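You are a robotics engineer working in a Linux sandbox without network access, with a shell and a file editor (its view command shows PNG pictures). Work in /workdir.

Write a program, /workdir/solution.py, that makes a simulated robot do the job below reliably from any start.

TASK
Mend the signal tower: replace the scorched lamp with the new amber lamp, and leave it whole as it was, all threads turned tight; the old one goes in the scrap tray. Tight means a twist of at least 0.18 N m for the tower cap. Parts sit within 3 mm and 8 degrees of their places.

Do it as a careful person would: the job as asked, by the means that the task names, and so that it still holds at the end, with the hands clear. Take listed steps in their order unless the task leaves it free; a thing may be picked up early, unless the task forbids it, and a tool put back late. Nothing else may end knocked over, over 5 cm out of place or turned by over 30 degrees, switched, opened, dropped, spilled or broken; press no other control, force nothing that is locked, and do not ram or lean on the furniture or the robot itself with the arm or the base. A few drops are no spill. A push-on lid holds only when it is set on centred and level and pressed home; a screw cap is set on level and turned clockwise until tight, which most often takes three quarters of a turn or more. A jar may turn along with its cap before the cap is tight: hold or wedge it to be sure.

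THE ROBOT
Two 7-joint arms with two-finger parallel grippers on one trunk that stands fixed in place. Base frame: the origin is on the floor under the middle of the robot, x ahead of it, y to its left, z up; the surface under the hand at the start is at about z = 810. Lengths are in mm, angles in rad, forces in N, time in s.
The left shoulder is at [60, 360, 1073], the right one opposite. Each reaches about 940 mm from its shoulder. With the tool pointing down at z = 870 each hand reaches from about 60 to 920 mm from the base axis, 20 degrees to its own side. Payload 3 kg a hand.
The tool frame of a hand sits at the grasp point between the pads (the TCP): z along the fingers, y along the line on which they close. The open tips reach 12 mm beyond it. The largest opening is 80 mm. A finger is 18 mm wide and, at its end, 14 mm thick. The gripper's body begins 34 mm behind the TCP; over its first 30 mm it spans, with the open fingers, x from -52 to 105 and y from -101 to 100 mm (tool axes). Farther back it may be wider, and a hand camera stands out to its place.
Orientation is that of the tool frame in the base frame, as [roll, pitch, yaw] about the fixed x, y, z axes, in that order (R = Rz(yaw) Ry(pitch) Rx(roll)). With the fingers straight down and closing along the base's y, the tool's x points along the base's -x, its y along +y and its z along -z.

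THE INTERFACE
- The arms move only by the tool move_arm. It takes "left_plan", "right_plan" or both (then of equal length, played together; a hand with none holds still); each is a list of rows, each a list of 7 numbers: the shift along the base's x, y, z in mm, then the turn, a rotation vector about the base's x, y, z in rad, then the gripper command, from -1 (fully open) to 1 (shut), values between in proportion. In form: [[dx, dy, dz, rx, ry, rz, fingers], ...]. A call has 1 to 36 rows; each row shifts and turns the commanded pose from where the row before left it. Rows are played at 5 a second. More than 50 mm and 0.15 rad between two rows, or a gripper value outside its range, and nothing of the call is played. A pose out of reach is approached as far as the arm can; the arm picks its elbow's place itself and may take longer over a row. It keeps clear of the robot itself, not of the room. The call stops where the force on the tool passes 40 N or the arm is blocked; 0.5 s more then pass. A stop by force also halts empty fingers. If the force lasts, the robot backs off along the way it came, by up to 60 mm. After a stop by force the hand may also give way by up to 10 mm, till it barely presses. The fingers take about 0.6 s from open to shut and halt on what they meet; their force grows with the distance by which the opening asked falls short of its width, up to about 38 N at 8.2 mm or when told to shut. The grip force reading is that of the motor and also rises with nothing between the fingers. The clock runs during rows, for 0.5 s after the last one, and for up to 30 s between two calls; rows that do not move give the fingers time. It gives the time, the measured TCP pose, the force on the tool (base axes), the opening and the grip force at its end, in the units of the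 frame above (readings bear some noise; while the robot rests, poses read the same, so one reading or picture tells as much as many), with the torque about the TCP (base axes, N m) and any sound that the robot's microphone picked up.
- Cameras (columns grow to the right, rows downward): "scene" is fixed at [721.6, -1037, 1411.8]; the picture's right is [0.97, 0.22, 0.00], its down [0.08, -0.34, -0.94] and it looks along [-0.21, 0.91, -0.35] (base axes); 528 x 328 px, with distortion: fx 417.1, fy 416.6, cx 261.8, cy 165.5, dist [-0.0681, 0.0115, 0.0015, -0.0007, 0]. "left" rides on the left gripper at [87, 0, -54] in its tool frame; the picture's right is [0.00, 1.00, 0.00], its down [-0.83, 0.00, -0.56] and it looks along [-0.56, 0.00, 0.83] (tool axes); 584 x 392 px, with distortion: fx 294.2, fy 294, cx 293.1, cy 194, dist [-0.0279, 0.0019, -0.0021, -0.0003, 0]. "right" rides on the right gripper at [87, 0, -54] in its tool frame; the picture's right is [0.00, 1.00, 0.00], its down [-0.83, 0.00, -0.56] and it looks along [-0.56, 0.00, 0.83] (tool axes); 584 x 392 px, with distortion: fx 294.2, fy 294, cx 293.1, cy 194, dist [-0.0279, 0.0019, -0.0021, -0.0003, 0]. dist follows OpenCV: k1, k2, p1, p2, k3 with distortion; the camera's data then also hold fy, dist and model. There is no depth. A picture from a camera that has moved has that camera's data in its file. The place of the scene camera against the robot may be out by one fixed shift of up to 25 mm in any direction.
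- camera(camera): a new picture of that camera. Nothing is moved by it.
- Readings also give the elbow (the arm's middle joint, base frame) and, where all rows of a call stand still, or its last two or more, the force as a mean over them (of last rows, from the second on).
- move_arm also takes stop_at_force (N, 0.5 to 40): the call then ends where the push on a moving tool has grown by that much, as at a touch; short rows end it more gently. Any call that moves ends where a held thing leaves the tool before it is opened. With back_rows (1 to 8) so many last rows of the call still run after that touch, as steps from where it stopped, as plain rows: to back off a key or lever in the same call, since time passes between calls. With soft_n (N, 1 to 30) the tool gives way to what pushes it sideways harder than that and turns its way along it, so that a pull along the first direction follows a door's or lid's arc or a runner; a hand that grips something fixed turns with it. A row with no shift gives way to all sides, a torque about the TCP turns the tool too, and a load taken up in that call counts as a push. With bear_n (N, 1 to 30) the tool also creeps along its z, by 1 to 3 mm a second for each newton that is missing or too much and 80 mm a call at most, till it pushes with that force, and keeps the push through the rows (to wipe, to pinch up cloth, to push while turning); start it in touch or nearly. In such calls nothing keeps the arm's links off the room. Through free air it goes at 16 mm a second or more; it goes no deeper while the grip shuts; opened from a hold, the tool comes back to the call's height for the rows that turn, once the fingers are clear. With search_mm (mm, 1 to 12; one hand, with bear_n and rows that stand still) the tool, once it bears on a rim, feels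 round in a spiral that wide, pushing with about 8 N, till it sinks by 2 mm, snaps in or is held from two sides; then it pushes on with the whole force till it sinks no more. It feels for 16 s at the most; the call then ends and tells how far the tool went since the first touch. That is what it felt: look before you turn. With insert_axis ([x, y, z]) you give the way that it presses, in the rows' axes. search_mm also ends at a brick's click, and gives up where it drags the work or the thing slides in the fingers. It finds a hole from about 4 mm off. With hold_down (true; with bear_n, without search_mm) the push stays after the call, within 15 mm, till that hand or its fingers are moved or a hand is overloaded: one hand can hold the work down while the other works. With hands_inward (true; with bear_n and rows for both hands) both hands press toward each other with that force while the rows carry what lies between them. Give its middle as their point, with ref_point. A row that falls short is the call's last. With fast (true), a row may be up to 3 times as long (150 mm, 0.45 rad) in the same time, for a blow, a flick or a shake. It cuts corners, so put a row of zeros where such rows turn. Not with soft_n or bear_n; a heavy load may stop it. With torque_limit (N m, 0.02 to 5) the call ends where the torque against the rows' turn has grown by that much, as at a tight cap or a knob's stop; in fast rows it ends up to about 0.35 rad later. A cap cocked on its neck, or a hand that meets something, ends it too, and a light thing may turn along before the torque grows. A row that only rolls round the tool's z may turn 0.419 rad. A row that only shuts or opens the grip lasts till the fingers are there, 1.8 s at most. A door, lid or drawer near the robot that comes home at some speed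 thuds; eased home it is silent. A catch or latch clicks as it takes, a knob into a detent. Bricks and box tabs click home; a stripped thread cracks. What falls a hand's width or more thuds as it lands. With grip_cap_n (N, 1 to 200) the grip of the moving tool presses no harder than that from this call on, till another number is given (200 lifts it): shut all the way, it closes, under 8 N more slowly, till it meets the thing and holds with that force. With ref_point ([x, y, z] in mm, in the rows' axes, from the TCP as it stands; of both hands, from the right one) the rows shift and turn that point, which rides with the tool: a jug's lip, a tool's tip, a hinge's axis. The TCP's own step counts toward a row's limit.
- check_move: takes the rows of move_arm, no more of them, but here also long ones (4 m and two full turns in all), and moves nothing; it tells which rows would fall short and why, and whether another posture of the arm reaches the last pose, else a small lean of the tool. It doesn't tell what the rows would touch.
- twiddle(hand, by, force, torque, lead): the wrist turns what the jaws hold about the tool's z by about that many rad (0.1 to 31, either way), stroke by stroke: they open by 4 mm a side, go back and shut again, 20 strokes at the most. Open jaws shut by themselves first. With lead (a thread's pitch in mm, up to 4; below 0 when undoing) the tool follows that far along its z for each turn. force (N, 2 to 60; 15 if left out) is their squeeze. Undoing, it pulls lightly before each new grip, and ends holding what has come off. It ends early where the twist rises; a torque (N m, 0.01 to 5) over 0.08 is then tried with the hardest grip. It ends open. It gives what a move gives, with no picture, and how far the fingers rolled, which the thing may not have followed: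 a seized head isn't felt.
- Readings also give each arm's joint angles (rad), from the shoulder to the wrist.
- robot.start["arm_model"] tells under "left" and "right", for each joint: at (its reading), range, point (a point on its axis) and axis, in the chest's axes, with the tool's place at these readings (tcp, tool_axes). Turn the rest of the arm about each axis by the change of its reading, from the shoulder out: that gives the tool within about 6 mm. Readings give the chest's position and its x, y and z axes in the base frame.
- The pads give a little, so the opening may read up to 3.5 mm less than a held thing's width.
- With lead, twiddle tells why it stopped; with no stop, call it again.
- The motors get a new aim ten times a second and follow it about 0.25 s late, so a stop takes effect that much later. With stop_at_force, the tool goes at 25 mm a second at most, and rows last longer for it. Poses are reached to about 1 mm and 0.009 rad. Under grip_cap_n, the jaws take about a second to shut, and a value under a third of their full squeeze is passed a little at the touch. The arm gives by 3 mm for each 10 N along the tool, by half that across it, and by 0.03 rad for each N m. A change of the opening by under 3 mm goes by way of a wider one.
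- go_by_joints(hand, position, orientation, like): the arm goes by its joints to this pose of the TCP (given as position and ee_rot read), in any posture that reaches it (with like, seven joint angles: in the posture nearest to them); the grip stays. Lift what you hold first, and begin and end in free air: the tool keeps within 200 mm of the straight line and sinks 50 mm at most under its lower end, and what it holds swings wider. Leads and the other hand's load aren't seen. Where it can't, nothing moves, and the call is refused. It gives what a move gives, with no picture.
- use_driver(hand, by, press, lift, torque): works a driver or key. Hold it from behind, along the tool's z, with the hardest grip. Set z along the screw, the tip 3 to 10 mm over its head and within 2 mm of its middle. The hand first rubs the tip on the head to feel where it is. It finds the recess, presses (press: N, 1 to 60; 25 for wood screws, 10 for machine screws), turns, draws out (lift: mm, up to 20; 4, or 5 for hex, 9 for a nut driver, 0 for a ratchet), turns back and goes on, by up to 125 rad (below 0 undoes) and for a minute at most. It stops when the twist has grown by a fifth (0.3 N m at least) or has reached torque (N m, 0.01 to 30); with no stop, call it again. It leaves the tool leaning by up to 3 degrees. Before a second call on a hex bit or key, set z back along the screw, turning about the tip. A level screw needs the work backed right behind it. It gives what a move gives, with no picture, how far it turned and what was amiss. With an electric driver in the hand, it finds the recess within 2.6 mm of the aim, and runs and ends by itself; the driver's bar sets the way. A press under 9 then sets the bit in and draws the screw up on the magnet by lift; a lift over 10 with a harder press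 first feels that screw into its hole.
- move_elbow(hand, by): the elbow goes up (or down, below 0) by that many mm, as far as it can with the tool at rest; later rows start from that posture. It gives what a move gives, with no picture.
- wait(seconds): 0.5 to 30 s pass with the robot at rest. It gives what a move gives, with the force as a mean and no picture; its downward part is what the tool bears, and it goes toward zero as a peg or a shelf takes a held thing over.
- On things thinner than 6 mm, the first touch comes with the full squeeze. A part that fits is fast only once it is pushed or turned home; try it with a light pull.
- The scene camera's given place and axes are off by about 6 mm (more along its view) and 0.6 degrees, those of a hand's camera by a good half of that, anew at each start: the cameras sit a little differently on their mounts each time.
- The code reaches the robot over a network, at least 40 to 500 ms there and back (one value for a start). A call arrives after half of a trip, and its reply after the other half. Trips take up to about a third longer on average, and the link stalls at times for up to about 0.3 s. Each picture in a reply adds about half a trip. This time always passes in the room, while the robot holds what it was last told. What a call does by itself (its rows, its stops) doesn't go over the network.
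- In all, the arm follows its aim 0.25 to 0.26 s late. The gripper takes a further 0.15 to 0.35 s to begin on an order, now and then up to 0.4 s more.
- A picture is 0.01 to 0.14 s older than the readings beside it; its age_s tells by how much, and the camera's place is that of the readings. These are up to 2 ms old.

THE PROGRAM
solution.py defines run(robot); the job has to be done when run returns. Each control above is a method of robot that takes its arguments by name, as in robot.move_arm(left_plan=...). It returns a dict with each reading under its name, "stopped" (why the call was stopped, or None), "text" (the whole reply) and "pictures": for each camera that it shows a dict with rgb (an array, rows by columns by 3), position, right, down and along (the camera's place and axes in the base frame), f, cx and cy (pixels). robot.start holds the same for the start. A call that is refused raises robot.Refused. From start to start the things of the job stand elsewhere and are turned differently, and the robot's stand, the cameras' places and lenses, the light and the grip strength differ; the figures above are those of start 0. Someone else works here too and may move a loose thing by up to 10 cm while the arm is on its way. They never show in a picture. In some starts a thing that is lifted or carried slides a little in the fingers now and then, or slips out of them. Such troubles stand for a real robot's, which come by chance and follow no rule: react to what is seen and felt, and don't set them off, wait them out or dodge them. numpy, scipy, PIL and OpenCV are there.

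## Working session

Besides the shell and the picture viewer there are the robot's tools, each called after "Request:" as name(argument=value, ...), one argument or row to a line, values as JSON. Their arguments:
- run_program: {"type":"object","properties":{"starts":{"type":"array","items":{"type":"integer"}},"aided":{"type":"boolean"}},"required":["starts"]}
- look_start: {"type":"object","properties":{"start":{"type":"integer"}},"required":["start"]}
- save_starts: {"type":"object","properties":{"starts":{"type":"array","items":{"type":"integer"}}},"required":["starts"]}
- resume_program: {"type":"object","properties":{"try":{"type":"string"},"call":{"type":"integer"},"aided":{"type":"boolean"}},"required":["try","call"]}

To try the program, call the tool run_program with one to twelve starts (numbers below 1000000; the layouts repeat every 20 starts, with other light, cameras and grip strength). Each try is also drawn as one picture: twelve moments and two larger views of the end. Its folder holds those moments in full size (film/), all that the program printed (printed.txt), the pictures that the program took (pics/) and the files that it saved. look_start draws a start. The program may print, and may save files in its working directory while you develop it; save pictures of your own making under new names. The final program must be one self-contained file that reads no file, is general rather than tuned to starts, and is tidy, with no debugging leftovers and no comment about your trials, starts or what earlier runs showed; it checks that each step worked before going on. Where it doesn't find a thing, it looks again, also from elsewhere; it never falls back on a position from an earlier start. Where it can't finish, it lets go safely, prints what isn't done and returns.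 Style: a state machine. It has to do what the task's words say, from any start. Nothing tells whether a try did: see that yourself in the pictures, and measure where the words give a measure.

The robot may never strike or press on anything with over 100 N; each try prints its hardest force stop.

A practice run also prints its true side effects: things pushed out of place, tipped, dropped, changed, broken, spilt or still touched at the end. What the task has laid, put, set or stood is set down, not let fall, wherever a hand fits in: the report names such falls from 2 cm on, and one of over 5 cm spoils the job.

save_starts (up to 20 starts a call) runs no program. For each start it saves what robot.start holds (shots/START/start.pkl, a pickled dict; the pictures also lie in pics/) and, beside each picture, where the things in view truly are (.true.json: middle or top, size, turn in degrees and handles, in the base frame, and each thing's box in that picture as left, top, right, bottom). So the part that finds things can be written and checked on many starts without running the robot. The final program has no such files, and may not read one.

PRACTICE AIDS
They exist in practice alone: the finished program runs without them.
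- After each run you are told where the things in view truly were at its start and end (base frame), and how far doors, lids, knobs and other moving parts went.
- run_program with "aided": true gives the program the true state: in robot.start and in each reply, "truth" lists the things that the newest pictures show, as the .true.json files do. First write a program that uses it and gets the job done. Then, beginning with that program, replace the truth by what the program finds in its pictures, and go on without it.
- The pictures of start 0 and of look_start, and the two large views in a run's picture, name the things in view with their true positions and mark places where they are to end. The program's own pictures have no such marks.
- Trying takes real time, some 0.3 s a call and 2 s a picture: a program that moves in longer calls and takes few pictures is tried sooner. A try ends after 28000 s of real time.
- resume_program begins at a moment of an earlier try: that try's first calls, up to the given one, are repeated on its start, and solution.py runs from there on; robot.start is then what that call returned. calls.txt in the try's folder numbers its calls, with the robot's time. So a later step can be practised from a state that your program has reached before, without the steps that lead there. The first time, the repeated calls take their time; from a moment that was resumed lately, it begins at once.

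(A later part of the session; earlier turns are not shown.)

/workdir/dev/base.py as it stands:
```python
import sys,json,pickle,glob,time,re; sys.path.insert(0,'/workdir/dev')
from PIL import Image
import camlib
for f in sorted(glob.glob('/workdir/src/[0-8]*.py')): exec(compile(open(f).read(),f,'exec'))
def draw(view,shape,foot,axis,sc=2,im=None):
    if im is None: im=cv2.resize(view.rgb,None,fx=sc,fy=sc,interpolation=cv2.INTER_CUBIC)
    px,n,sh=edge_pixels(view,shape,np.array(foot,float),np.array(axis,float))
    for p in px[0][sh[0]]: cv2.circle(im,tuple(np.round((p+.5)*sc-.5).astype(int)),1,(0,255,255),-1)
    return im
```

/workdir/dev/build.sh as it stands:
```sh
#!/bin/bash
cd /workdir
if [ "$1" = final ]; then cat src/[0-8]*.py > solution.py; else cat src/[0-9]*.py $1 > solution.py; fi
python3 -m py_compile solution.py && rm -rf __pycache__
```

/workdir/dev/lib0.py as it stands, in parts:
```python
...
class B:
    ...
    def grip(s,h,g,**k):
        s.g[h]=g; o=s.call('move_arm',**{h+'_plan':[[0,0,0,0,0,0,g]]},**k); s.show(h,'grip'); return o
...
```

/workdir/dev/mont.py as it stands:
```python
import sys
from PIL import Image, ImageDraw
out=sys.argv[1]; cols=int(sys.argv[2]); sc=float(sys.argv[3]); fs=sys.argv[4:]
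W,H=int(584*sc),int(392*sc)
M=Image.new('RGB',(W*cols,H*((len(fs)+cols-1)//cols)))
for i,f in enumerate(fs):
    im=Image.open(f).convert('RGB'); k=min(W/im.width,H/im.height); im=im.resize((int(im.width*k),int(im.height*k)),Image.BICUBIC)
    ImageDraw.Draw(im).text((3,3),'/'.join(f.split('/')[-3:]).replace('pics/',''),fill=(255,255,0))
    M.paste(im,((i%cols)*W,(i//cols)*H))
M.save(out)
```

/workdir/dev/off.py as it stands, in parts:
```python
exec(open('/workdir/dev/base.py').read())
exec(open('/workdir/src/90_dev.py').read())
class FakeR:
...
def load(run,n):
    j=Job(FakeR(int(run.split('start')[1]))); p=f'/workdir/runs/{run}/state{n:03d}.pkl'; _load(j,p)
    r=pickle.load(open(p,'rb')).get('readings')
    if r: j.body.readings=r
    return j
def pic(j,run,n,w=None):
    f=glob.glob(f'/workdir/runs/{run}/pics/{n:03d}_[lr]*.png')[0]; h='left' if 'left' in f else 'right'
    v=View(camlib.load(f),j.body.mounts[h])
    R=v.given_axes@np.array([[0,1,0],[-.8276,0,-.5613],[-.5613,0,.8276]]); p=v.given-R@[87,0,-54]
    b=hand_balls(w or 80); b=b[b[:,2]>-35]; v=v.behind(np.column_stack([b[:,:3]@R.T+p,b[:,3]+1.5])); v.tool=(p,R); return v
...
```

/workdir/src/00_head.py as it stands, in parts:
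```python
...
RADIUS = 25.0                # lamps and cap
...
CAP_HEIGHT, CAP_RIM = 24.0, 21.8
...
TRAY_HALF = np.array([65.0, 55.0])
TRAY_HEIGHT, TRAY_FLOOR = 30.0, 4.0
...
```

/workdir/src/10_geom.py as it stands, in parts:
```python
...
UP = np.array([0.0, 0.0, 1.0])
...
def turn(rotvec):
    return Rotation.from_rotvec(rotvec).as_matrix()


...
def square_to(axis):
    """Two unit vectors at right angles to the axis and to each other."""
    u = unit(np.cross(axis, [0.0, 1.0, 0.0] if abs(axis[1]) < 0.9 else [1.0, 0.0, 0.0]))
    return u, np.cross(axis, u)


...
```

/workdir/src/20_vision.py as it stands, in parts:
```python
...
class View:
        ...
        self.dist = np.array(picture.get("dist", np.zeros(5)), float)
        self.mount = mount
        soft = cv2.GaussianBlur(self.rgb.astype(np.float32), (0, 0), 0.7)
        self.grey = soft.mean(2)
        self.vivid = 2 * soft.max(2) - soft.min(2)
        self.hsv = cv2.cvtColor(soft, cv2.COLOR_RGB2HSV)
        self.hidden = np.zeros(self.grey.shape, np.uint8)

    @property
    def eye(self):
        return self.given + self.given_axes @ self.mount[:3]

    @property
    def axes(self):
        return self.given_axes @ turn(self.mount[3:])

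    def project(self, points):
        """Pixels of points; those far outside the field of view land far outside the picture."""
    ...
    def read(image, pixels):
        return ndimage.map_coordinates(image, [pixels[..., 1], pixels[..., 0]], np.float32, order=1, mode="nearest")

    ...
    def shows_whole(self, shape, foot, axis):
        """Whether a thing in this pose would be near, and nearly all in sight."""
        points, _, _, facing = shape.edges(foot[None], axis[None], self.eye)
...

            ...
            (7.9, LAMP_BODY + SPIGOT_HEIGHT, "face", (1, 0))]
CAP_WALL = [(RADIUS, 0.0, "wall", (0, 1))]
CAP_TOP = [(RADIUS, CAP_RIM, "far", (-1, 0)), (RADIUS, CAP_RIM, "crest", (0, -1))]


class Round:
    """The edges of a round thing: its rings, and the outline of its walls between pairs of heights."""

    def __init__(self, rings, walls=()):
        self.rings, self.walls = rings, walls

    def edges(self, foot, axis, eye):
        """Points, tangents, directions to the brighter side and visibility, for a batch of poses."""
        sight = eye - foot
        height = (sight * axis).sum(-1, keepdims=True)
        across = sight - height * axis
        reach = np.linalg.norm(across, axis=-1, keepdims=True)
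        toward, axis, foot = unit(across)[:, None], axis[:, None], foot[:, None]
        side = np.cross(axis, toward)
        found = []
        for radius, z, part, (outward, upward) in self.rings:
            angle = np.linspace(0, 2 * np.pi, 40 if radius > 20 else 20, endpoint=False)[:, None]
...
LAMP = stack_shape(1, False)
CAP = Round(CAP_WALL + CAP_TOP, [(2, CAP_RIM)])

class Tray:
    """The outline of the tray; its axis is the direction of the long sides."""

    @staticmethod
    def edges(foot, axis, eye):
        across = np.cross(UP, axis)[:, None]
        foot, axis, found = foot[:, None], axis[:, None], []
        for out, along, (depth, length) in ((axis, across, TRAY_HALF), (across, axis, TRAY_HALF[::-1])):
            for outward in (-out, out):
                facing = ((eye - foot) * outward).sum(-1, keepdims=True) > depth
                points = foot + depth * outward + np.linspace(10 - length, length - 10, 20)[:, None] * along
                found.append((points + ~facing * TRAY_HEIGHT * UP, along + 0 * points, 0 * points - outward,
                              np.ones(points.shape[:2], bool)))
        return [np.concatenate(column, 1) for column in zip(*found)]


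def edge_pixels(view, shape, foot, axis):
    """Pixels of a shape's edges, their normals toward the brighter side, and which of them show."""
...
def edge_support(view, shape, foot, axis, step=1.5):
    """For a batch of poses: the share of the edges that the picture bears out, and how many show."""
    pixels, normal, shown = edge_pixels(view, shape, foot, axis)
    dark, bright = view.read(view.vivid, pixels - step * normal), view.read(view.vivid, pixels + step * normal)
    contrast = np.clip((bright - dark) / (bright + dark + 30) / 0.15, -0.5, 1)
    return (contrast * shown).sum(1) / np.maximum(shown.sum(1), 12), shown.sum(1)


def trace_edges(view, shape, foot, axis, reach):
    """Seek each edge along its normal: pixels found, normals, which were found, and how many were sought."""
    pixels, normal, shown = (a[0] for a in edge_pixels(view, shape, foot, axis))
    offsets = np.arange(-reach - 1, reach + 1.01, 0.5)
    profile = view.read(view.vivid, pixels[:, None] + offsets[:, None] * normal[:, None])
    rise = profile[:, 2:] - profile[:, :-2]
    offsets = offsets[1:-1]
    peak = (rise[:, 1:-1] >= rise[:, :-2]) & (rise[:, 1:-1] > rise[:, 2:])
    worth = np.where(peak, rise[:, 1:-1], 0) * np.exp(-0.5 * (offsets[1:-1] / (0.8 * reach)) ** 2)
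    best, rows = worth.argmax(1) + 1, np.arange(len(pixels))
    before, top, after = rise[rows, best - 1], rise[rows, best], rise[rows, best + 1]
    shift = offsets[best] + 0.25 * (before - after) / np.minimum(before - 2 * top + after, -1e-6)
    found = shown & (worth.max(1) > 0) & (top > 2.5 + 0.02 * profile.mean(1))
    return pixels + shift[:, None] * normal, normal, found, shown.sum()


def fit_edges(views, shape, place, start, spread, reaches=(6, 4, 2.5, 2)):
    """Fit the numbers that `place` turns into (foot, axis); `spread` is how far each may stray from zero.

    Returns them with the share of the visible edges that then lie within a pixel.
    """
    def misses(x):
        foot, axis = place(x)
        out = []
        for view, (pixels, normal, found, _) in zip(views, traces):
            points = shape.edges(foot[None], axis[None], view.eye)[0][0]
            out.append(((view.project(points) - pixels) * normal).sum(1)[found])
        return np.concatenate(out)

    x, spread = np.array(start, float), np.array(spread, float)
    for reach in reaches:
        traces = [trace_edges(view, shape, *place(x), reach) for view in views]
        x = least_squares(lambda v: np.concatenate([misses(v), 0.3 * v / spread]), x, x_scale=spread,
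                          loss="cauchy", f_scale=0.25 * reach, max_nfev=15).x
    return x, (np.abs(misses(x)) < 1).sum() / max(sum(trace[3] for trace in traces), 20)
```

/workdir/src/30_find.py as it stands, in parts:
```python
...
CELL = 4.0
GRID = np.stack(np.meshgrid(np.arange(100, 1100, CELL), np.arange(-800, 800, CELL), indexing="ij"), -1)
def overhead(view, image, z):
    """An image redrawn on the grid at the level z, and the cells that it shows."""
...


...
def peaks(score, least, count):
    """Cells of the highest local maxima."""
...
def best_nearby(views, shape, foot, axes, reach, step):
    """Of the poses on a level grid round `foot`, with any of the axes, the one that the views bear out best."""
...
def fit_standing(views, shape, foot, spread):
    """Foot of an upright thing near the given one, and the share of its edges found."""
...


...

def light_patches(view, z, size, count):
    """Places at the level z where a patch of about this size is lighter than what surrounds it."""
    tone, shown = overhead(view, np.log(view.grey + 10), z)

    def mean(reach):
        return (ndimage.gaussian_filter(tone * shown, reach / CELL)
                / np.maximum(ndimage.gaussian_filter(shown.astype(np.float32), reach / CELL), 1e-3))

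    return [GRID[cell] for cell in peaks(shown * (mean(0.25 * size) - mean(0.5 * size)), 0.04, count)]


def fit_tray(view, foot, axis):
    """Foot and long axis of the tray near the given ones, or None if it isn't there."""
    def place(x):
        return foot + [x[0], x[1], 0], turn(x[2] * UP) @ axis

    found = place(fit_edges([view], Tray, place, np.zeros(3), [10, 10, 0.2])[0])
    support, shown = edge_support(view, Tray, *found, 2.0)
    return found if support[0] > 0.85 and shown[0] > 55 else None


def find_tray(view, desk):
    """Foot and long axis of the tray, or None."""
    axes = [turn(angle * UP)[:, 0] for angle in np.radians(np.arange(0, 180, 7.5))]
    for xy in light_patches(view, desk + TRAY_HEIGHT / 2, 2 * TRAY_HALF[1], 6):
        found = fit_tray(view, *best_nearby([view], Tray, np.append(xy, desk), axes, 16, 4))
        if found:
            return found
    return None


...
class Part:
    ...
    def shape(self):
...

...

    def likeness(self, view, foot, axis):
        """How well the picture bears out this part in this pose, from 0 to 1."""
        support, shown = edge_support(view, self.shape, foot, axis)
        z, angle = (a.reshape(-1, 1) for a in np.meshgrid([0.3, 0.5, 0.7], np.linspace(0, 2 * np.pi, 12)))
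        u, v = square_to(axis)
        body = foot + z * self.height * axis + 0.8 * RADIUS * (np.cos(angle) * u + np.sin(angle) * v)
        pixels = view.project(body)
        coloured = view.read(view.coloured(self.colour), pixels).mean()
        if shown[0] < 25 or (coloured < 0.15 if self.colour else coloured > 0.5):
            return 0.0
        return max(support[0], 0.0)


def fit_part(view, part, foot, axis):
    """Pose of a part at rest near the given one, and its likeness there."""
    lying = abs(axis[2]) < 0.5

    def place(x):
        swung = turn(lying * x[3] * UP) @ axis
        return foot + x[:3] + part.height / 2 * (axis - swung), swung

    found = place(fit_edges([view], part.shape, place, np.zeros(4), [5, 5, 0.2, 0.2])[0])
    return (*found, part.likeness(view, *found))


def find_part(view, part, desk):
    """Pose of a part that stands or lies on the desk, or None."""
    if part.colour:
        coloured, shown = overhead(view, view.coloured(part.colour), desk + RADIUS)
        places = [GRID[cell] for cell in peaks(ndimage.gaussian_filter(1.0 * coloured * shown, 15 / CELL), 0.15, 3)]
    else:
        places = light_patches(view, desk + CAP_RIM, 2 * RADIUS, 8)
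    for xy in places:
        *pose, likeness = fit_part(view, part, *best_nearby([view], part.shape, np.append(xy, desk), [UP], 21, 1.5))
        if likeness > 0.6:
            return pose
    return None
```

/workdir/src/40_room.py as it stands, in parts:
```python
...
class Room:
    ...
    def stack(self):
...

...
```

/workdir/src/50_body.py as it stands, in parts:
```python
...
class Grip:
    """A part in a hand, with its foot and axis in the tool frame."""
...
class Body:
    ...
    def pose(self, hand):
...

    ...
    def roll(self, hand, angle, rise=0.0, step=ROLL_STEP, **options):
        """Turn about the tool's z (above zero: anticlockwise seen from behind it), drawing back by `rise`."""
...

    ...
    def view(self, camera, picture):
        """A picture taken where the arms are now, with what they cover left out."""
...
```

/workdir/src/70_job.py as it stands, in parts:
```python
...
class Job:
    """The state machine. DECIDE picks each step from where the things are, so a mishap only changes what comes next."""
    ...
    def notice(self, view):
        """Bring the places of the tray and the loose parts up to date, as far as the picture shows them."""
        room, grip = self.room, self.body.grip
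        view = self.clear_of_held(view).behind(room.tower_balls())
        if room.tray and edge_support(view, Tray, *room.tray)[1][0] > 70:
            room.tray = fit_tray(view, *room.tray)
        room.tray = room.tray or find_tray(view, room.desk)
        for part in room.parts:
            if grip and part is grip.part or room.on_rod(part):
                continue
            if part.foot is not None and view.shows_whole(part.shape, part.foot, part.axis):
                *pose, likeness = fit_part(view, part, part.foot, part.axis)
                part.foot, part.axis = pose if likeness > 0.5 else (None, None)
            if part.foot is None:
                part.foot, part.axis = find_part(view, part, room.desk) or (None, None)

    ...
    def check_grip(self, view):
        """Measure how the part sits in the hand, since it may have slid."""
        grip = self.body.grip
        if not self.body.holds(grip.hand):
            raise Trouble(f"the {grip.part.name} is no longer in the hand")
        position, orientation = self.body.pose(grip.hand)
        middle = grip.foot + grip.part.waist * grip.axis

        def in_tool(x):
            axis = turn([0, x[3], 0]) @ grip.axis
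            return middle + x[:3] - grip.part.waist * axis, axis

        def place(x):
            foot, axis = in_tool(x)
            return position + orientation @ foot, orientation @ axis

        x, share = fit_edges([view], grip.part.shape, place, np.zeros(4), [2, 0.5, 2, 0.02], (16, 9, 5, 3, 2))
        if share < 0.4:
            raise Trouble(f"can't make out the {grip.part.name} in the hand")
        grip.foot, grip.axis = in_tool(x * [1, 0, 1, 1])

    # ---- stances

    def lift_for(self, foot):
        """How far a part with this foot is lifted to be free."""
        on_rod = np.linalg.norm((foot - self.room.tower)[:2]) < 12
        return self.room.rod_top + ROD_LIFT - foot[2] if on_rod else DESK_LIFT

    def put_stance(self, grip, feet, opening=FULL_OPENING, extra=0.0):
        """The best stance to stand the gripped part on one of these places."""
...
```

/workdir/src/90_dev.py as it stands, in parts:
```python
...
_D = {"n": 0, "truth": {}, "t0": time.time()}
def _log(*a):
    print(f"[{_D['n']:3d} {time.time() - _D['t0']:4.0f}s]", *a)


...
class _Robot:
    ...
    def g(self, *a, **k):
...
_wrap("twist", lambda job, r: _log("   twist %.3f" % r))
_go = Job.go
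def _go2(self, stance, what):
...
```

Request:
run_program(
  starts=[0],
  aided=true,
)

```text
start 0: the program ran to its end; ended at 189 s after 96 calls; force stops 0; side effects: st red is still touched; picture: runs/010_start0/film.png
truly, at the start (base frame, mm): blue lamp middle [580.0, 80.0, 916.0], turned -90.0 degrees; green lamp middle [580.0, 80.0, 954.0], turned -90.0 degrees; amber lamp middle [638.0, 248.0, 831.0], turned -41.0 degrees; red lamp middle [580.0, 80.0, 1030.0], turned -90.0 degrees; tower cap middle [580.0, 80.0, 1059.0], turned -90.0 degrees; scorched lamp middle [580.0, 80.0, 992.0], turned -90.0 degrees; scrap tray top [600.0, -150.0, 814.0], turned -93.0 degrees; near mouse wheel middle [800.0, 214.0, 1142.0], turned to 0.0 degrees (shut 0.0, open 360.0); near mouse middle [818.0, 237.0, 1137.0], turned -128.0 degrees; near computer button middle [758.0, 208.0, 1048.0], slid to -0.0 (shut 0.0, open 2.0); scrap tray middle [600.0, -150.0, 825.0], turned -93.0 degrees; stabiliser button middle [789.0, 346.0, 879.0], slid to -0.0 (shut 0.0, open 2.0); signal tower base middle [580.0, 80.0, 937.0], turned -90.0 degrees
truly, at the end (base frame, mm): blue lamp middle [580.0, 80.0, 917.0], turned -90.0 degrees; green lamp middle [580.0, 80.0, 954.0], turned -90.0 degrees; amber lamp middle [638.0, 248.0, 831.0], turned -41.0 degrees; red lamp middle [491.0, 317.0, 856.0], turned -30.0 degrees; tower cap middle [485.0, 310.0, 822.0], turned 164.0 degrees; scorched lamp middle [580.0, 80.0, 992.0], turned -90.0 degrees; scrap tray top [600.0, -150.0, 814.0], turned -93.0 degrees; signal tower base middle [580.0, 80.0, 937.0], turned -90.0 degrees; corner jig middle [814.0, 545.0, 901.0], turned -90.0 degrees; near mouse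 middle [818.0, 237.0, 1137.0], turned -128.0 degrees
truly, parts that move: near mouse wheel turns from 0 (shut) to 360 (open) degrees: 0 at the start, 0 to 0 on the way, 0 at the end; near computer button slides from 0 (shut) to 2 (open) mm: -0 at the start, -0 to -0 on the way, -0 at the end; stabiliser button slides from 0 (shut) to 2 (open) mm: -0 at the start, -0 to -0 on the way, -0 at the end
tilt 0.0/0 tray [ 600.3 -152.6  810. ]
[ 76  144s] SEARCH 
[ 76  145s]   go look from left h-180 t0 cost 1.19
[ 77  147s]   J left [ 519.8  229.3 1064. ] dq 0.01 [0.27, -0.2, 0.0, 2.31, 0.0, 1.03, 0.27] 
[ 79  148s]   C left
[ 79  151s]    parts: cap ?; new lamp [638.4 248.1 809.9] err [0.4 0.1 0.4] tilt 0.0/0 tray [ 600.3 -152.6  810. ]
[ 79  152s]   go look from left h160 t0 cost 1.18
[ 80  154s]   J left [ 488.   -99.9 1099.3] dq 0.02 [0.79, 0.22, 0.04, 1.7, -0.01, 1.21, 0.48] 
[ 81  155s]   J left [ 523.4  -99.9 1064. ] dq 0.02 [0.76, 0.32, 0.02, 1.65, -0.01, 1.16, 0.44] 
[ 83  156s]   C left
[ 83  158s]    parts: cap [ 830.  -427.4  810.5] err [ 345.  -737.4    0.5] tilt 0.0/0; new lamp [638.4 248.1 809.9] err [0.4 0.1 0.4] tilt 0.0/0 tray [ 601.7 -150.   810. ]
[ 83  158s] TAKE red lamp
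[ 83  166s]   go take the red lamp left h80 t40 cost 0.40
[ 84  170s]   J left [ 580.6   79.6 1113. ] dq 0.05 [0.77, 0.3, -0.09, 1.6, -0.57, 1.61, -0.98] 
[ 86  172s]   C left
[ 86  172s]    tower [580.8  79.9 895.5] [ 0.8 -0.1 -0. ]
[ 87  172s]   M l 1 [0.9 0.5 0. ] r0.00 -> [580.8, 79.6, 1112.9] F [-0.5, -0.1, 0.3] Mz 0.0 w 80.0 stop_a=6.0 
[ 88  174s]   M l 4 [ -0.    0.3 -76.4] r0.00 -> [581.8, 81.4, 1037.4] F [-0.2, -0.1, -0.4] Mz -0.01 w 80.0 stop_a=6.0 
[ 89  176s]   M l 1 [0. 0. 0.] r0.00 -> [581.1, 81.4, 1037.4] F [-1.2, 0.7, -0.4] Mz -0.01 w 48.7  
[ 90  179s]   M l 10 [ 0.   0.  76.5] r0.00 -> [581.2, 80.8, 1114.8] F [-0.8, -0.3, -1.7] Mz 0.03 w 48.7 soft_n=2 
[ 90  179s] PARK 
[ 90  179s]   go set a part down left h140 t40 cost 0.24
[ 91  182s]   J left [ 490.8  317.  1088.4] dq 0.05 [0.37, 0.04, -0.12, 1.97, -0.29, 1.77, -0.42] 
[ 92  183s]   J left [490.8 317.  898.4] dq 0.04 [0.34, 0.29, -0.11, 2.16, -0.28, 1.34, -0.32] 
[ 94  185s]   C left
[ 94  185s]    grip [-20.8   0.   19.7] tilt 41.6 err [ 0.3 -0.9 -0.2] tilt 1.8/0
[ 94  185s]    parts: red lamp ?; cap [ 830.  -427.4  810.5] err [ 345.  -737.4    0.5] tilt 0.0/0; new lamp [638.4 248.1 809.9] err [0.4 0.1 0.4] tilt 0.0/0 tray [ 601.7 -150.   810. ]
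[ 95  187s]   M l 1 [-1.2  1.8 -9.8] r0.03 -> [489.5, 319.0, 888.6] F [-0.3, 0.0, -0.7] Mz 0.01 w 48.6 stop_a=6.0 
[ 96  190s]   M l 19 [  0.    0.  -54.5] r0.00 -> [490.0, 318.4, 863.2] F [0.1, 0.4, -0.3] Mz -0.01 w 48.6 stop_a=3.0 in row 11 (left hand): the force on the tool changed by as much as was asked; the commanded pose now l
PARK: the red lamp met something before it was down
[ 96  190s] RECOVER 
[ 96  190s] END mended False troubles 1 t 189.0
```

```bash
cd /workdir; sed -n '/UNSCREW/,/SEARCH/p' runs/010_start0/printed.txt | cut -c1-170 | tail -32; ls runs/010_start0/pics/*.png | tail -7; python3 dev/mont.py dev/m.png 3 1.0 $(ls runs/010_start0/pics/*.png | tail -6)
```

```text
[ 49   96s]   M l 13 [-0.  -0.   0.8] r4.73 -> [579.9, 79.4, 1065.9] F [-2.2, 1.6, -1.4] Mz -0.02 w 49.3  
[ 50   98s]   M l 2 [0. 0. 0.] r0.00 -> [579.9, 79.5, 1065.8] F [-0.9, 0.9, 0.4] Mz 0.02 w 49.3 soft_n=1 
[ 51  100s]   M l 5 [0. 0. 5.] r0.00 -> [579.9, 79.5, 1065.8] F [-1.0, -0.1, 0.5] Mz 0.01 w 49.3 stop_a=4.0 in row 3 (left hand): the force on the tool changed by as much
[ 52  101s]   M l 1 [0. 0. 0.] r0.00 -> [579.9, 79.4, 1065.9] F [-1.5, 1.1, 0.1] Mz 0.01 w 80.3  
[ 53  103s]   M l 13 [0. 0. 0.] r4.73 -> [580.3, 79.4, 1065.6] F [0.0, 1.3, 0.4] Mz -0.02 w 80.3  
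[ 54  103s]   M l 1 [0.3 0.2 0.1] r0.00 -> [580.3, 79.4, 1065.6] F [0.3, -0.3, -0.6] Mz -0.01 w 80.3  
[ 55  106s]   M l 1 [0. 0. 0.] r0.00 -> [580.4, 79.6, 1065.6] F [0.0, 0.0, 1.0] Mz -0.01 w 49.5  
[ 56  111s]   M l 13 [0.  0.  0.8] r4.73 -> [580.0, 79.5, 1066.4] F [-2.3, -1.5, -1.9] Mz -0.01 w 49.5  
[ 57  113s]   M l 2 [0. 0. 0.] r0.00 -> [579.9, 79.4, 1066.4] F [-0.5, -0.4, -1.6] Mz 0.04 w 49.5 soft_n=1 
[ 58  114s]   M l 5 [0. 0. 5.] r0.00 -> [579.9, 79.4, 1066.4] F [-1.2, -0.6, 0.5] Mz 0.04 w 49.5 stop_a=4.0 in row 4 (left hand): the force on the tool changed by as much
[ 59  115s]   M l 1 [0. 0. 0.] r0.00 -> [579.9, 79.4, 1066.4] F [0.9, 1.0, 0.2] Mz -0.02 w 80.2  
[ 60  116s]   M l 13 [0. 0. 0.] r4.73 -> [580.3, 79.9, 1067.1] F [0.7, -0.5, -0.2] Mz 0.0 w 80.2  
[ 61  117s]   M l 1 [ 0.3 -0.3 -0.6] r0.01 -> [580.3, 79.9, 1065.7] F [0.2, 0.1, -0.1] Mz -0.02 w 80.2  
[ 62  118s]   M l 1 [0. 0. 0.] r0.00 -> [580.2, 79.9, 1065.8] F [0.0, -0.6, 0.3] Mz 0.0 w 49.3  
[ 63  123s]   M l 13 [0.  0.  0.8] r4.73 -> [580.2, 79.7, 1067.6] F [0.2, 1.0, -0.7] Mz 0.01 w 49.3  
[ 64  124s]   M l 2 [0. 0. 0.] r0.00 -> [580.4, 79.7, 1067.2] F [-0.8, 0.8, -0.4] Mz -0.02 w 49.3 soft_n=1 
[ 65  125s]   M l 5 [0. 0. 5.] r0.00 -> [580.3, 79.8, 1072.2] F [0.5, 0.7, -0.4] Mz -0.02 w 49.3 stop_a=4.0 
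[ 66  127s]   M l 4 [ 0.   0.  29.8] r0.00 -> [580.0, 79.6, 1102.4] F [0.6, -0.1, 0.0] Mz 0.02 w 49.3 soft_n=2 
[ 66  127s] PARK 
[ 66  127s]   go set a part down left h-140 t0 cost 0.76
[ 67  128s]   J left [ 495.4   79.3 1187.7] dq 0.01 [0.67, -0.15, -0.1, 1.94, -0.01, 1.34, 1.65] 
[ 68  130s]   J left [492.  316.  886.5] dq 0.33 [0.43, 0.02, -0.32, 2.62, 0.02, 0.52, 0.79] 
[ 70  132s]   C left
[ 70  133s]    grip [-6.1  0.  17.6] tilt -4.0 err [ 5.4  4.2 -1.3] tilt 4.5/0
[ 70  133s]    parts: cap ?; new lamp [639.6 248.1 810. ] err [1.6 0.1 0.5] tilt 0.0/0 tray [ 600.3 -152.6  810. ]
[ 71  134s]   M l 1 [-5.7 -4.6 -8.8] r0.08 -> [486.1, 311.2, 877.9] F [-0.3, 0.4, -0.2] Mz 0.01 w 49.3 stop_a=6.0 
[ 72  138s]   M l 19 [  0.    0.  -55.3] r0.00 -> [486.1, 311.2, 827.6] F [-0.1, 0.1, -0.5] Mz -0.05 w 49.3 stop_a=3.0 in row 19 (left hand): the force on the tool change
[ 73  138s]   M l 1 [0. 0. 0.] r0.00 -> [486.1, 311.1, 827.5] F [-0.6, 0.7, -1.1] Mz -0.02 w 80.0  
[ 74  140s]   M l 3 [ 0.  0. 60.] r0.00 -> [485.5, 311.3, 886.9] F [-0.2, 0.6, -0.1] Mz -0.01 w 80.0 stop_a=6.0 
[ 76  141s]   C left
[ 76  144s]    parts: cap ?; new lamp [639.4 248.1 810.1] err [1.4 0.1 0.6] tilt 0.0/0 tray [ 600.3 -152.6  810. ]
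[ 76  144s] SEARCH 
runs/010_start0/pics/039_left.png
runs/010_start0/pics/089_left.png
runs/010_start0/pics/096_left.png
runs/010_start0/pics/100_left.png
runs/010_start0/pics/105_left.png
runs/010_start0/pics/109_left.png
runs/010_start0/pics/118_left.png
```

View /workdir/dev/m.png

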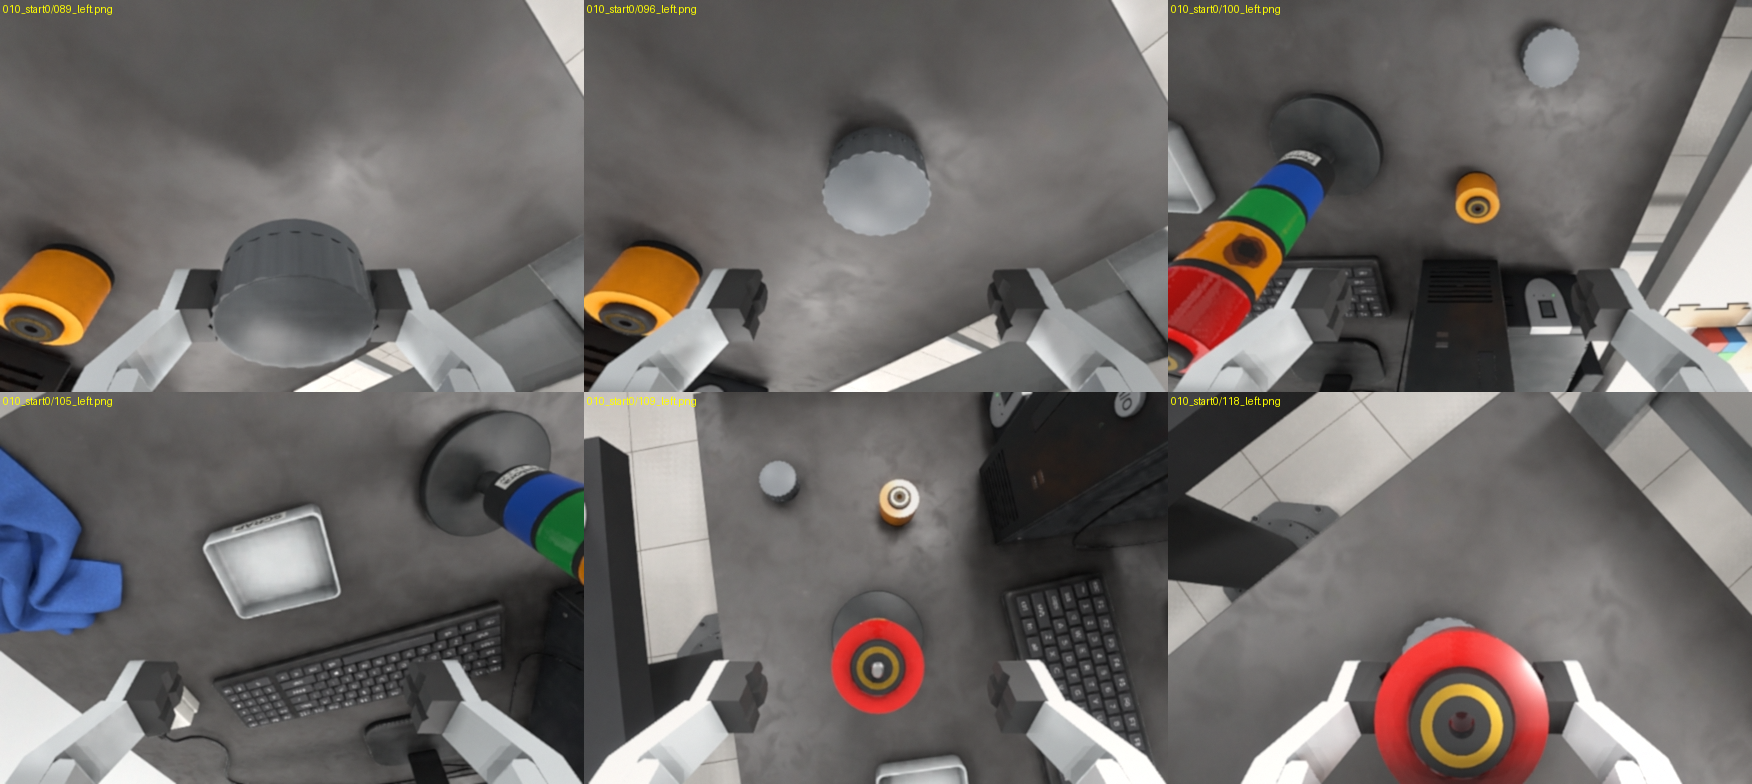

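```bash
cd /workdir; python3 - <<'E'
s=open('/workdir/src/20_vision.py').read()
s=s.replace('''CAP_WALL = [(RADIUS, 0.0, "wall", (0, 1))]
CAP_TOP = [(RADIUS, CAP_RIM, "far", (-1, 0)), (RADIUS, CAP_RIM, "crest", (0, -1))]
''','''CAP_WALL = [(RADIUS, 0.0, "wall", (0, 1))]
CAP_TOP = [(RADIUS, CAP_RIM, "face", (-1, 0)), (RADIUS, CAP_RIM, "crest", (0, -1))]
''')
s=s.replace('''between pairs of heights."""

    def __init__(self, rings, walls=()):
        self.rings, self.walls = rings, walls
''','''between pairs of heights.

    A grey thing may be the lighter or the darker side of any edge.
    """

    def __init__(self, rings, walls, grey=False):
        self.rings, self.walls, self.grey = rings, walls, grey
''')
s=s.replace("CAP = Round(CAP_WALL + CAP_TOP, [(2, CAP_RIM)])","CAP = Round(CAP_WALL + CAP_TOP, [(2, CAP_RIM)], grey=True)")
s=s.replace('''long sides."""

    @staticmethod''','''long sides."""

    grey = False

    @staticmethod''')
s=s.replace('''    contrast = np.clip((bright - dark) / (bright + dark + 30) / 0.15, -0.5, 1)
''','''    contrast = (bright - dark) / (bright + dark + 30)
    contrast = np.clip(np.abs(contrast) / 0.06 if shape.grey else contrast / 0.15, -0.5, 1)
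''')
s=s.replace('''    offsets = offsets[1:-1]
''','''    rise = np.abs(rise) if shape.grey else rise
    offsets = offsets[1:-1]
''')
open('/workdir/src/20_vision.py','w').write(s)
s=open('/workdir/src/30_find.py').read()
s=s.replace('''def light_patches(view, z, size, count):
    """Places at the level z where''','''def light_patches(view, z, size, count, where=True):
    """Places at the level z (among the cells `where`) at which''')
s=s.replace("peaks(shown * (mean(0.25","peaks((shown & where) * (mean(0.25")
s=s.replace('''def find_part(view, part, desk):
    """Pose of a part that stands or lies on the desk, or None."""''','''def find_part(view, part, desk, where):
    """Pose of a part that stands or lies on these cells of the desk, or None."""''')
s=s.replace("1.0 * coloured * shown","1.0 * coloured * shown * where").replace("2 * RADIUS, 8)","2 * RADIUS, 5, where)")
s+='''

def fit_held(view, part, tool, foot, axis):
    """Foot and axis in the tool frame of a part that may have slid or turned between the pads, and its likeness."""
    position, orientation = tool

    def in_tool(x):
        turned = turn(x[..., 3:] * [0, 1, 0]) @ axis
        return foot + part.waist * (axis - turned) + x[..., :3], turned

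    def place(x):
        shifted, turned = in_tool(x)
        return position + shifted @ orientation.T, turned @ orientation.T

    slides, turns = np.arange(-12, 12.1, 1.5), np.radians(np.arange(-18, 19, 6))
    trials = np.stack(np.meshgrid(slides, [0.0], slides, turns), -1).reshape(-1, 4)
    support = edge_support(view, part.shape, *place(trials), 2.5)[0]
    start = trials[(support - np.linalg.norm(trials * [0.008, 0, 0.008, 0.4], axis=1)).argmax()]
    x, _ = fit_edges([view], part.shape, lambda step: place(start + step), np.zeros(4), [1, 0.3, 1, 0.003], (5, 3, 2))
    return (*in_tool((start + x) * [1, 0, 1, 1]), part.likeness(view, *place(start + x)))
'''
open('/workdir/src/30_find.py','w').write(s)
s=open('/workdir/src/70_job.py').read()
a=s.index("        position, orientation = self.body.pose(grip.hand)\n        middle"); b=s.index("    # ---- stances")
s=s[:a]+'''        foot, axis, likeness = fit_held(view, grip.part, self.body.pose(grip.hand), grip.foot, grip.axis)
        if likeness > 0.45:
            grip.foot, grip.axis = foot, axis

'''+s[b:]
s=s.replace("find_part(view, part, room.desk)","find_part(view, part, room.desk, room.bare | (not self.goal))")
open('/workdir/src/70_job.py','w').write(s)
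E
python3 - <<'E'
exec(open('/workdir/dev/off.py').read())
run='010_start0'; j=load(run,66); cap=j.cap
for n in (96,100,105,109):
    v=pic(j,run,n); t=time.time(); r=find_part(v,cap,j.room.desk,j.room.bare); print(n,r,r and cap.likeness(v,*r),time.time()-t)
v=pic(j,run,89,49.3); g=j.body.grip; t=time.time(); print(g.foot,fit_held(v,cap,v.tool,g.foot,g.axis),time.time()-t)
j=load(run,90); v=pic(j,run,118,48.7); g=j.body.grip;r=fit_held(v,g.part,v.tool,g.foot,g.axis); print(g.foot,g.tilt,r,Grip('',0,r[0],r[1]).tilt)
E
```

```text
96 [array([744. , 247.9, 806.6]), array([0., 0., 1.])] 0.7517118266984528 0.6871659755706787
100 [array([ 612.8, -114.8,  810.5]), array([0., 0., 1.])] 0.6755574854408822 0.648566722869873
105 [array([ 566.3, -107.9,  810.5]), array([0., 0., 1.])] 0.718362039594508 0.6080796718597412
109 [array([ 638.6, -114.8,  810.5]), array([0., 0., 1.])] 0.8068490709577288 0.3060188293457031
[-0. -0. 16.] (array([ 1.2,  0. , 14.9]), array([ 0., -0., -1.]), np.float64(0.823335201182264)) 0.43412280082702637
[-19.1  -0.   20.4] 39.9924564407019 (array([-18.8,   0. ,  19.7]), array([ 0.6,  0. , -0.8]), np.float64(0.9437037016216078)) 40.235283360401134
```

```bash
cd /workdir; python3 - <<'E'
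exec(open('/workdir/dev/off.py').read())
run='010_start0'; j=load(run,66); cap=j.cap
F=Round(CAP_TOP,[])
for n in (96,100,105,109):
    v=pic(j,run,n)
    for xy in light_patches(v,j.room.desk+22,50,6,j.room.bare):
        f,a=best_nearby([v],F,np.append(xy,j.room.desk),[UP],21,1.5)
        f,sh=fit_standing([v],F,f,[5,5,.01])
        px,nn,s=edge_pixels(v,F,f,UP)
        out=[]
        for st in (1.5,2.5):
            d,b=v.read(v.vivid,px-st*nn),v.read(v.vivid,px+st*nn); c=((b-d)/(b+d+30))[s]
            out+=[round(float(np.percentile(c,q)),3) for q in (10,25,50)] if len(c) else []
        print(n,xy,f,round(sh,2),edge_support(v,F,f,UP)[0].round(2).item(),s.sum(),out)
E
```

```text
96 [580. 460.] [578.3 460.5 810.5] 0.25 0.63 40 [-0.002, 0.017, 0.182, -0.003, 0.031, 0.267]
96 [740. 264.] [727.5 284.8 810.5] 0.2 0.46 11 [-0.001, 0.001, 0.07, -0.003, 0.004, 0.132]
96 [676. 460.] [663.9 461.3 810.5] 0.29 0.46 27 [0.0, 0.004, 0.013, 0.0, 0.009, 0.019]
96 [632. 460.] [610.9 460.  810.5] 0.18 0.48 40 [0.001, 0.007, 0.031, 0.002, 0.005, 0.089]
96 [680. 220.] [681.5 204.7 810.5] 0.3 0.52 11 [0.004, 0.018, 0.081, 0.006, 0.039, 0.121]
96 [700. 268.] [700.7 287.1 810.5] 0.25 0.4 9 [-0.05, 0.007, 0.129, -0.069, 0.015, 0.201]
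100 [ 592. -100.] [573.3 -90.4 810.5] 0.3 0.51 20 [-0.01, 0.01, 0.08, -0.01, 0.005, 0.138]
100 [ 992. -216.] [ 975.9 -232.8  810.5] 0.19 0.07 36 [-0.009, -0.001, 0.008, -0.02, -0.003, 0.006]
100 [ 948. -172.] [ 944.  -143.2  810.5] 0.3 0.49 9 [-0.0, 0.031, 0.16, 0.001, 0.041, 0.099]
100 [1048. -288.] [1066.9 -303.4  810.5] 0.22 0.17 27 [-0.07, -0.002, 0.001, -0.109, -0.003, 0.0]
100 [ 624. -100.] [ 641.2 -118.4  810.5] 0.52 0.31 24 [-0.04, -0.006, 0.045, -0.037, -0.008, 0.04]
100 [1024. -268.] [ 998.8 -286.3  810.5] 0.42 0.55 40 [-0.011, 0.046, 0.09, -0.031, 0.055, 0.124]
105 [492.  40.] [492.   53.9 810.5] 0.2 0.46 19 [0.003, 0.008, 0.022, 0.011, 0.016, 0.034]
105 [ 572. -120.] [ 565.9 -107.4  810.5] 0.35 0.42 40 [-0.005, -0.001, 0.026, -0.011, -0.001, 0.037]
105 [588. 160.] [590.  159.3 810.5] 0.23 0.31 22 [-0.008, -0.003, 0.006, -0.011, -0.004, 0.015]
105 [ 608. -120.] [ 616.6 -109.8  810.5] 0.3 0.25 40 [-0.004, 0.001, 0.014, -0.004, 0.002, 0.027]
105 [ 856. -424.] [ 830.9 -436.6  810.5] 0.65 0.74 17 [0.06, 0.087, 0.094, 0.101, 0.112, 0.124]
105 [672. 104.] [656.1  99.2 810.5] 0.15 0.23 40 [-0.005, -0.0, 0.006, -0.011, 0.003, 0.012]
109 [ 624. -104.] [ 635.6 -103.7  810.5] 0.57 0.75 23 [0.011, 0.076, 0.217, 0.013, 0.126, 0.3]
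109 [ 592. -100.] [574.3 -99.8 810.5] 0.35 0.67 19 [-0.001, 0.052, 0.159, 0.001, 0.089, 0.243]
109 [484. 312.] [484.1 309.9 810.5] 1.0 1.0 40 [0.171, 0.18, 0.205, 0.196, 0.205, 0.242]
109 [656. 248.] [641.1 253.2 810.5] 0.5 0.81 40 [0.084, 0.091, 0.126, 0.134, 0.172, 0.199]
109 [744. 292.] [741.8 298.9 810.5] 0.25 0.27 40 [-0.008, -0.003, 0.008, -0.011, -0.003, 0.009]
109 [728. 264.] [728.9 263.4 810.5] 0.15 0.24 40 [-0.007, -0.005, 0.003, -0.013, -0.005, 0.005]
```

```bash
cd /workdir; python3 - <<'E'
s=open('/workdir/src/30_find.py').read()
a=s.index("def light_patches"); b=s.index("def fit_tray")
s=s[:a]+'''def light_patches(view, z, inner, outer, where=True):
    """Places among the cells `where` that are lighter at the inner radius than at the outer, nearly all round."""
    tone, shown = overhead(view, np.log(view.vivid + 15), z)
    steps = []
    for angle in np.radians(np.arange(0, 360, 22.5)):
        near, far = (np.round(r / CELL * np.array([np.cos(angle), np.sin(angle)])).astype(int) for r in (inner, outer))
        steps.append((np.roll(tone, near, (0, 1)) - np.roll(tone, far, (0, 1))) * np.roll(shown, far, (0, 1)))
    score = np.sort(np.minimum(steps, 0.4), 0)[:8].mean(0)
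    return [GRID[cell] for cell in peaks(score * (shown & where), 0.03, 4)]


'''+s[b:]
s=s.replace("light_patches(view, desk + TRAY_HEIGHT / 2, 2 * TRAY_HALF[1], 6)","light_patches(view, desk + TRAY_HEIGHT / 2, 36, 100)")
s=s.replace("light_patches(view, desk + CAP_RIM, 2 * RADIUS, 5, where)","light_patches(view, desk + CAP_RIM, RADIUS - 6, RADIUS + 6, where)")
a=s.index("    @property\n    def shape"); b=s.index("    @property\n    def middle")
s=s[:a]+'''    def shape(self, at_rest=True):
        return LAMP if self.colour else CAP_FACE if at_rest else CAP

'''+s[b:]
a=s.index("    def likeness"); b=s.index("def fit_part")
s=s[:a]+'''    def has_colour_at(self, view, foot, axis):
        """Whether the picture has this part's colour (for the cap: none) where it would be in this pose."""
        z, angle = (a.reshape(-1, 1) for a in np.meshgrid([0.3, 0.5, 0.7], np.linspace(0, 2 * np.pi, 12)))
        u, v = square_to(axis)
        body = foot + z * self.height * axis + 0.8 * RADIUS * (np.cos(angle) * u + np.sin(angle) * v)
        coloured = view.read(view.coloured(self.colour), view.project(body)).mean()
        return coloured > 0.12 if self.colour else coloured < 0.1


'''+s[b:]
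s=s.replace('''    found = place(fit_edges([view], part.shape, place, np.zeros(4), [5, 5, 0.2, 0.2])[0])
    return (*found, part.likeness(view, *found))''','''    x, share = fit_edges([view], part.shape(), place, np.zeros(4), [5, 5, 0.02, 0.2])
    return (*place(x), share * part.has_colour_at(view, *place(x)))''')
s=s.replace("and its likeness there","and the share of its edges found there")
s=s.replace('''*pose, likeness = fit_part(view, part, *best_nearby([view], part.shape, np.append(xy, desk), [UP], 21, 1.5))
        if likeness > 0.6:''','''*pose, share = fit_part(view, part, *best_nearby([view], part.shape(), np.append(xy, desk), [UP], 21, 1.5))
        if share > 0.7:''')
s=s.replace("edge_support(view, part.shape, *place(trials)","edge_support(view, part.shape(False), *place(trials)")
s=s.replace('''    x, _ = fit_edges([view], part.shape, lambda step: place(start + step), np.zeros(4), [1, 0.3, 1, 0.003], (5, 3, 2))
    return (*in_tool((start + x) * [1, 0, 1, 1]), part.likeness(view, *place(start + x)))''','''    x, share = fit_edges([view], part.shape(False), lambda step: place(start + step), np.zeros(4),
                         [1, 0.3, 1, 0.003], (5, 3, 2))
    return (*in_tool((start + x) * [1, 0, 1, 1]), share)''')
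s=s.replace("pads, and its likeness","pads, and the share of its edges found")
open('/workdir/src/30_find.py','w').write(s)
s=open('/workdir/src/20_vision.py').read()
s=s.replace("CAP = Round(","CAP_FACE = Round(CAP_TOP, [])\nCAP = Round(")
s=s.replace('''    Returns them with the share of the visible edges that then lie within a pixel.''','''    Returns them with the share of the visible edges that are then found where they should be.''')
s=s.replace("(np.abs(misses(x)) < 1).sum() / max(sum(trace[3] for trace in traces), 20)","(np.abs(misses(x)) < 1.3).sum() / max(sum(trace[3] for trace in traces), 36)")
open('/workdir/src/20_vision.py','w').write(s)
s=open('/workdir/src/70_job.py').read()
s=s.replace("view.shows_whole(part.shape,","view.shows_whole(part.shape(),").replace("likeness","share").replace("if share > 0.45:","if share > 0.5:")
open('/workdir/src/70_job.py','w').write(s)
s=open('/workdir/src/90_dev.py').read()
s=s.replace("_go = Job.go",'''def _spy(name):
    f = globals()[name]
    def g(*a, **k):
        r = f(*a, **k)
        _D.setdefault("shares", []).append(f"{name[4:]}:{r[-1]:.2f}")
        return r
    globals()[name] = g
for _n in ("fit_part", "fit_held", "fit_standing", "calibrate"):
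    _spy(_n)
_go = Job.go''')
s=s.replace('''s]", *a)''','''s]", *a, *_D.pop("shares", []))''')
open('/workdir/src/90_dev.py','w').write(s)
E
python3 - <<'E'
exec(open('/workdir/dev/off.py').read())
run='010_start0'; j=load(run,66); cap=j.cap
for n in (96,100,105,109):
    v=pic(j,run,n); t=time.time(); r=find_part(v,cap,j.room.desk,j.room.bare); _log(n,r,time.time()-t); r=find_part(v,j.new,j.room.desk,j.room.bare); _log(r)
E
python3 dev/f2.py | cut -c1-120; dev/build.sh
```

```text
[  0    1s] 96 [array([484.6, 310.2, 810.5]), array([0., 0., 1.])] 0.40680408477783203 part:0.85
[  0    1s] [array([638.7, 248.2, 810.5]), array([0., 0., 1.])] part:0.86
[  0    2s] 100 [array([484.2, 310. , 810.5]), array([0., 0., 1.])] 0.6796913146972656 part:0.00 part:1.00
[  0    3s] [array([638. , 248.1, 810.5]), array([0., 0., 1.])] part:0.21 part:0.96
[  0    4s] 105 None 0.7957644462585449 part:0.00 part:0.23 part:0.12 part:0.25
[  0    4s] None
[  0    4s] 109 [array([484.1, 309.9, 810.5]), array([0., 0., 1.])] 0.18959522247314453 part:1.00
[  0    5s] None part:0.51 part:0.51 part:0.51
0 [(None, 47, 1.0), (([2.9, -2.6], 87, 1.0), 80, 0.3)]
1 [(([0.7, -6.5], 86, 1.0), 80, 0.2), (([-1.6, 3.7], 89, 0.97), 80, 0.3)]
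2 [(([4.6, -7.6], 87, 1.0), 80, 0.3), (([-1.4, 0.1], 87, 0.99), 80, 0.4)]
3 [(([-2.3, -1.1], 86, 0.87), 80, 0.7), (([3.0, 1.4], 87, 1.0), 80, 0.6)]
4 [(None, 57, 1.2), (([1.1, -1.6], 87, 1.0), 80, 0.5)]
5 [(([3.6, -6.4], 87, 1.0), 80, 0.3), (([-1.9, 0.1], 87, 1.0), 80, 0.3)]
6 [(([-3.8, -3.9], 87, 1.0), 80, 0.3), (([2.9, 0.6], 87, 1.0), 80, 0.5)]
7 [(None, 80, 1.5), (([3.7, -7.8], 87, 1.0), 80, 0.7)]
8 [(None, 40, 1.2), (([1.8, 2.9], 87, 1.0), 80, 0.4)]
9 [(None, 73, 1.5), (([4.3, -0.7], 87, 1.0), 80, 0.4)]
10 [(([0.9, -5.5], 87, 1.0), 80, 0.4), (None, 80, 1.0)]
11 [(None, 55, 1.1), (([3.9, 0.5], 87, 1.0), 80, 0.3)]
12 [(([-4.9, 1.6], 87, 0.88), 80, 0.4), (([8.2, 4.4], 87, 1.0), 80, 0.3)]
13 [(None, 45, 1.2), (([0.6, -3.4], 87, 1.0), 80, 0.3)]
14 [(None, 49, 1.1), (([2.0, -2.4], 87, 1.0), 80, 0.5)]
15 [(None, 49, 0.9), (([1.4, -5.1], 87, 1.0), 80, 0.5)]
16 [(([0.9, -1.0], 87, 1.0), 80, 0.3), (([2.5, -3.2], 86, 0.92), 80, 0.5)]
17 [(None, 76, 1.1), (([3.8, -2.7], 87, 1.0), 80, 0.4)]
18 [(([0.7, 0.4], 87, 1.0), 80, 0.3), (([4.4, -5.5], 88, 1.0), 80, 0.3)]
19 [(None, 59, 1.0), (None, 80, 1.3)]
```

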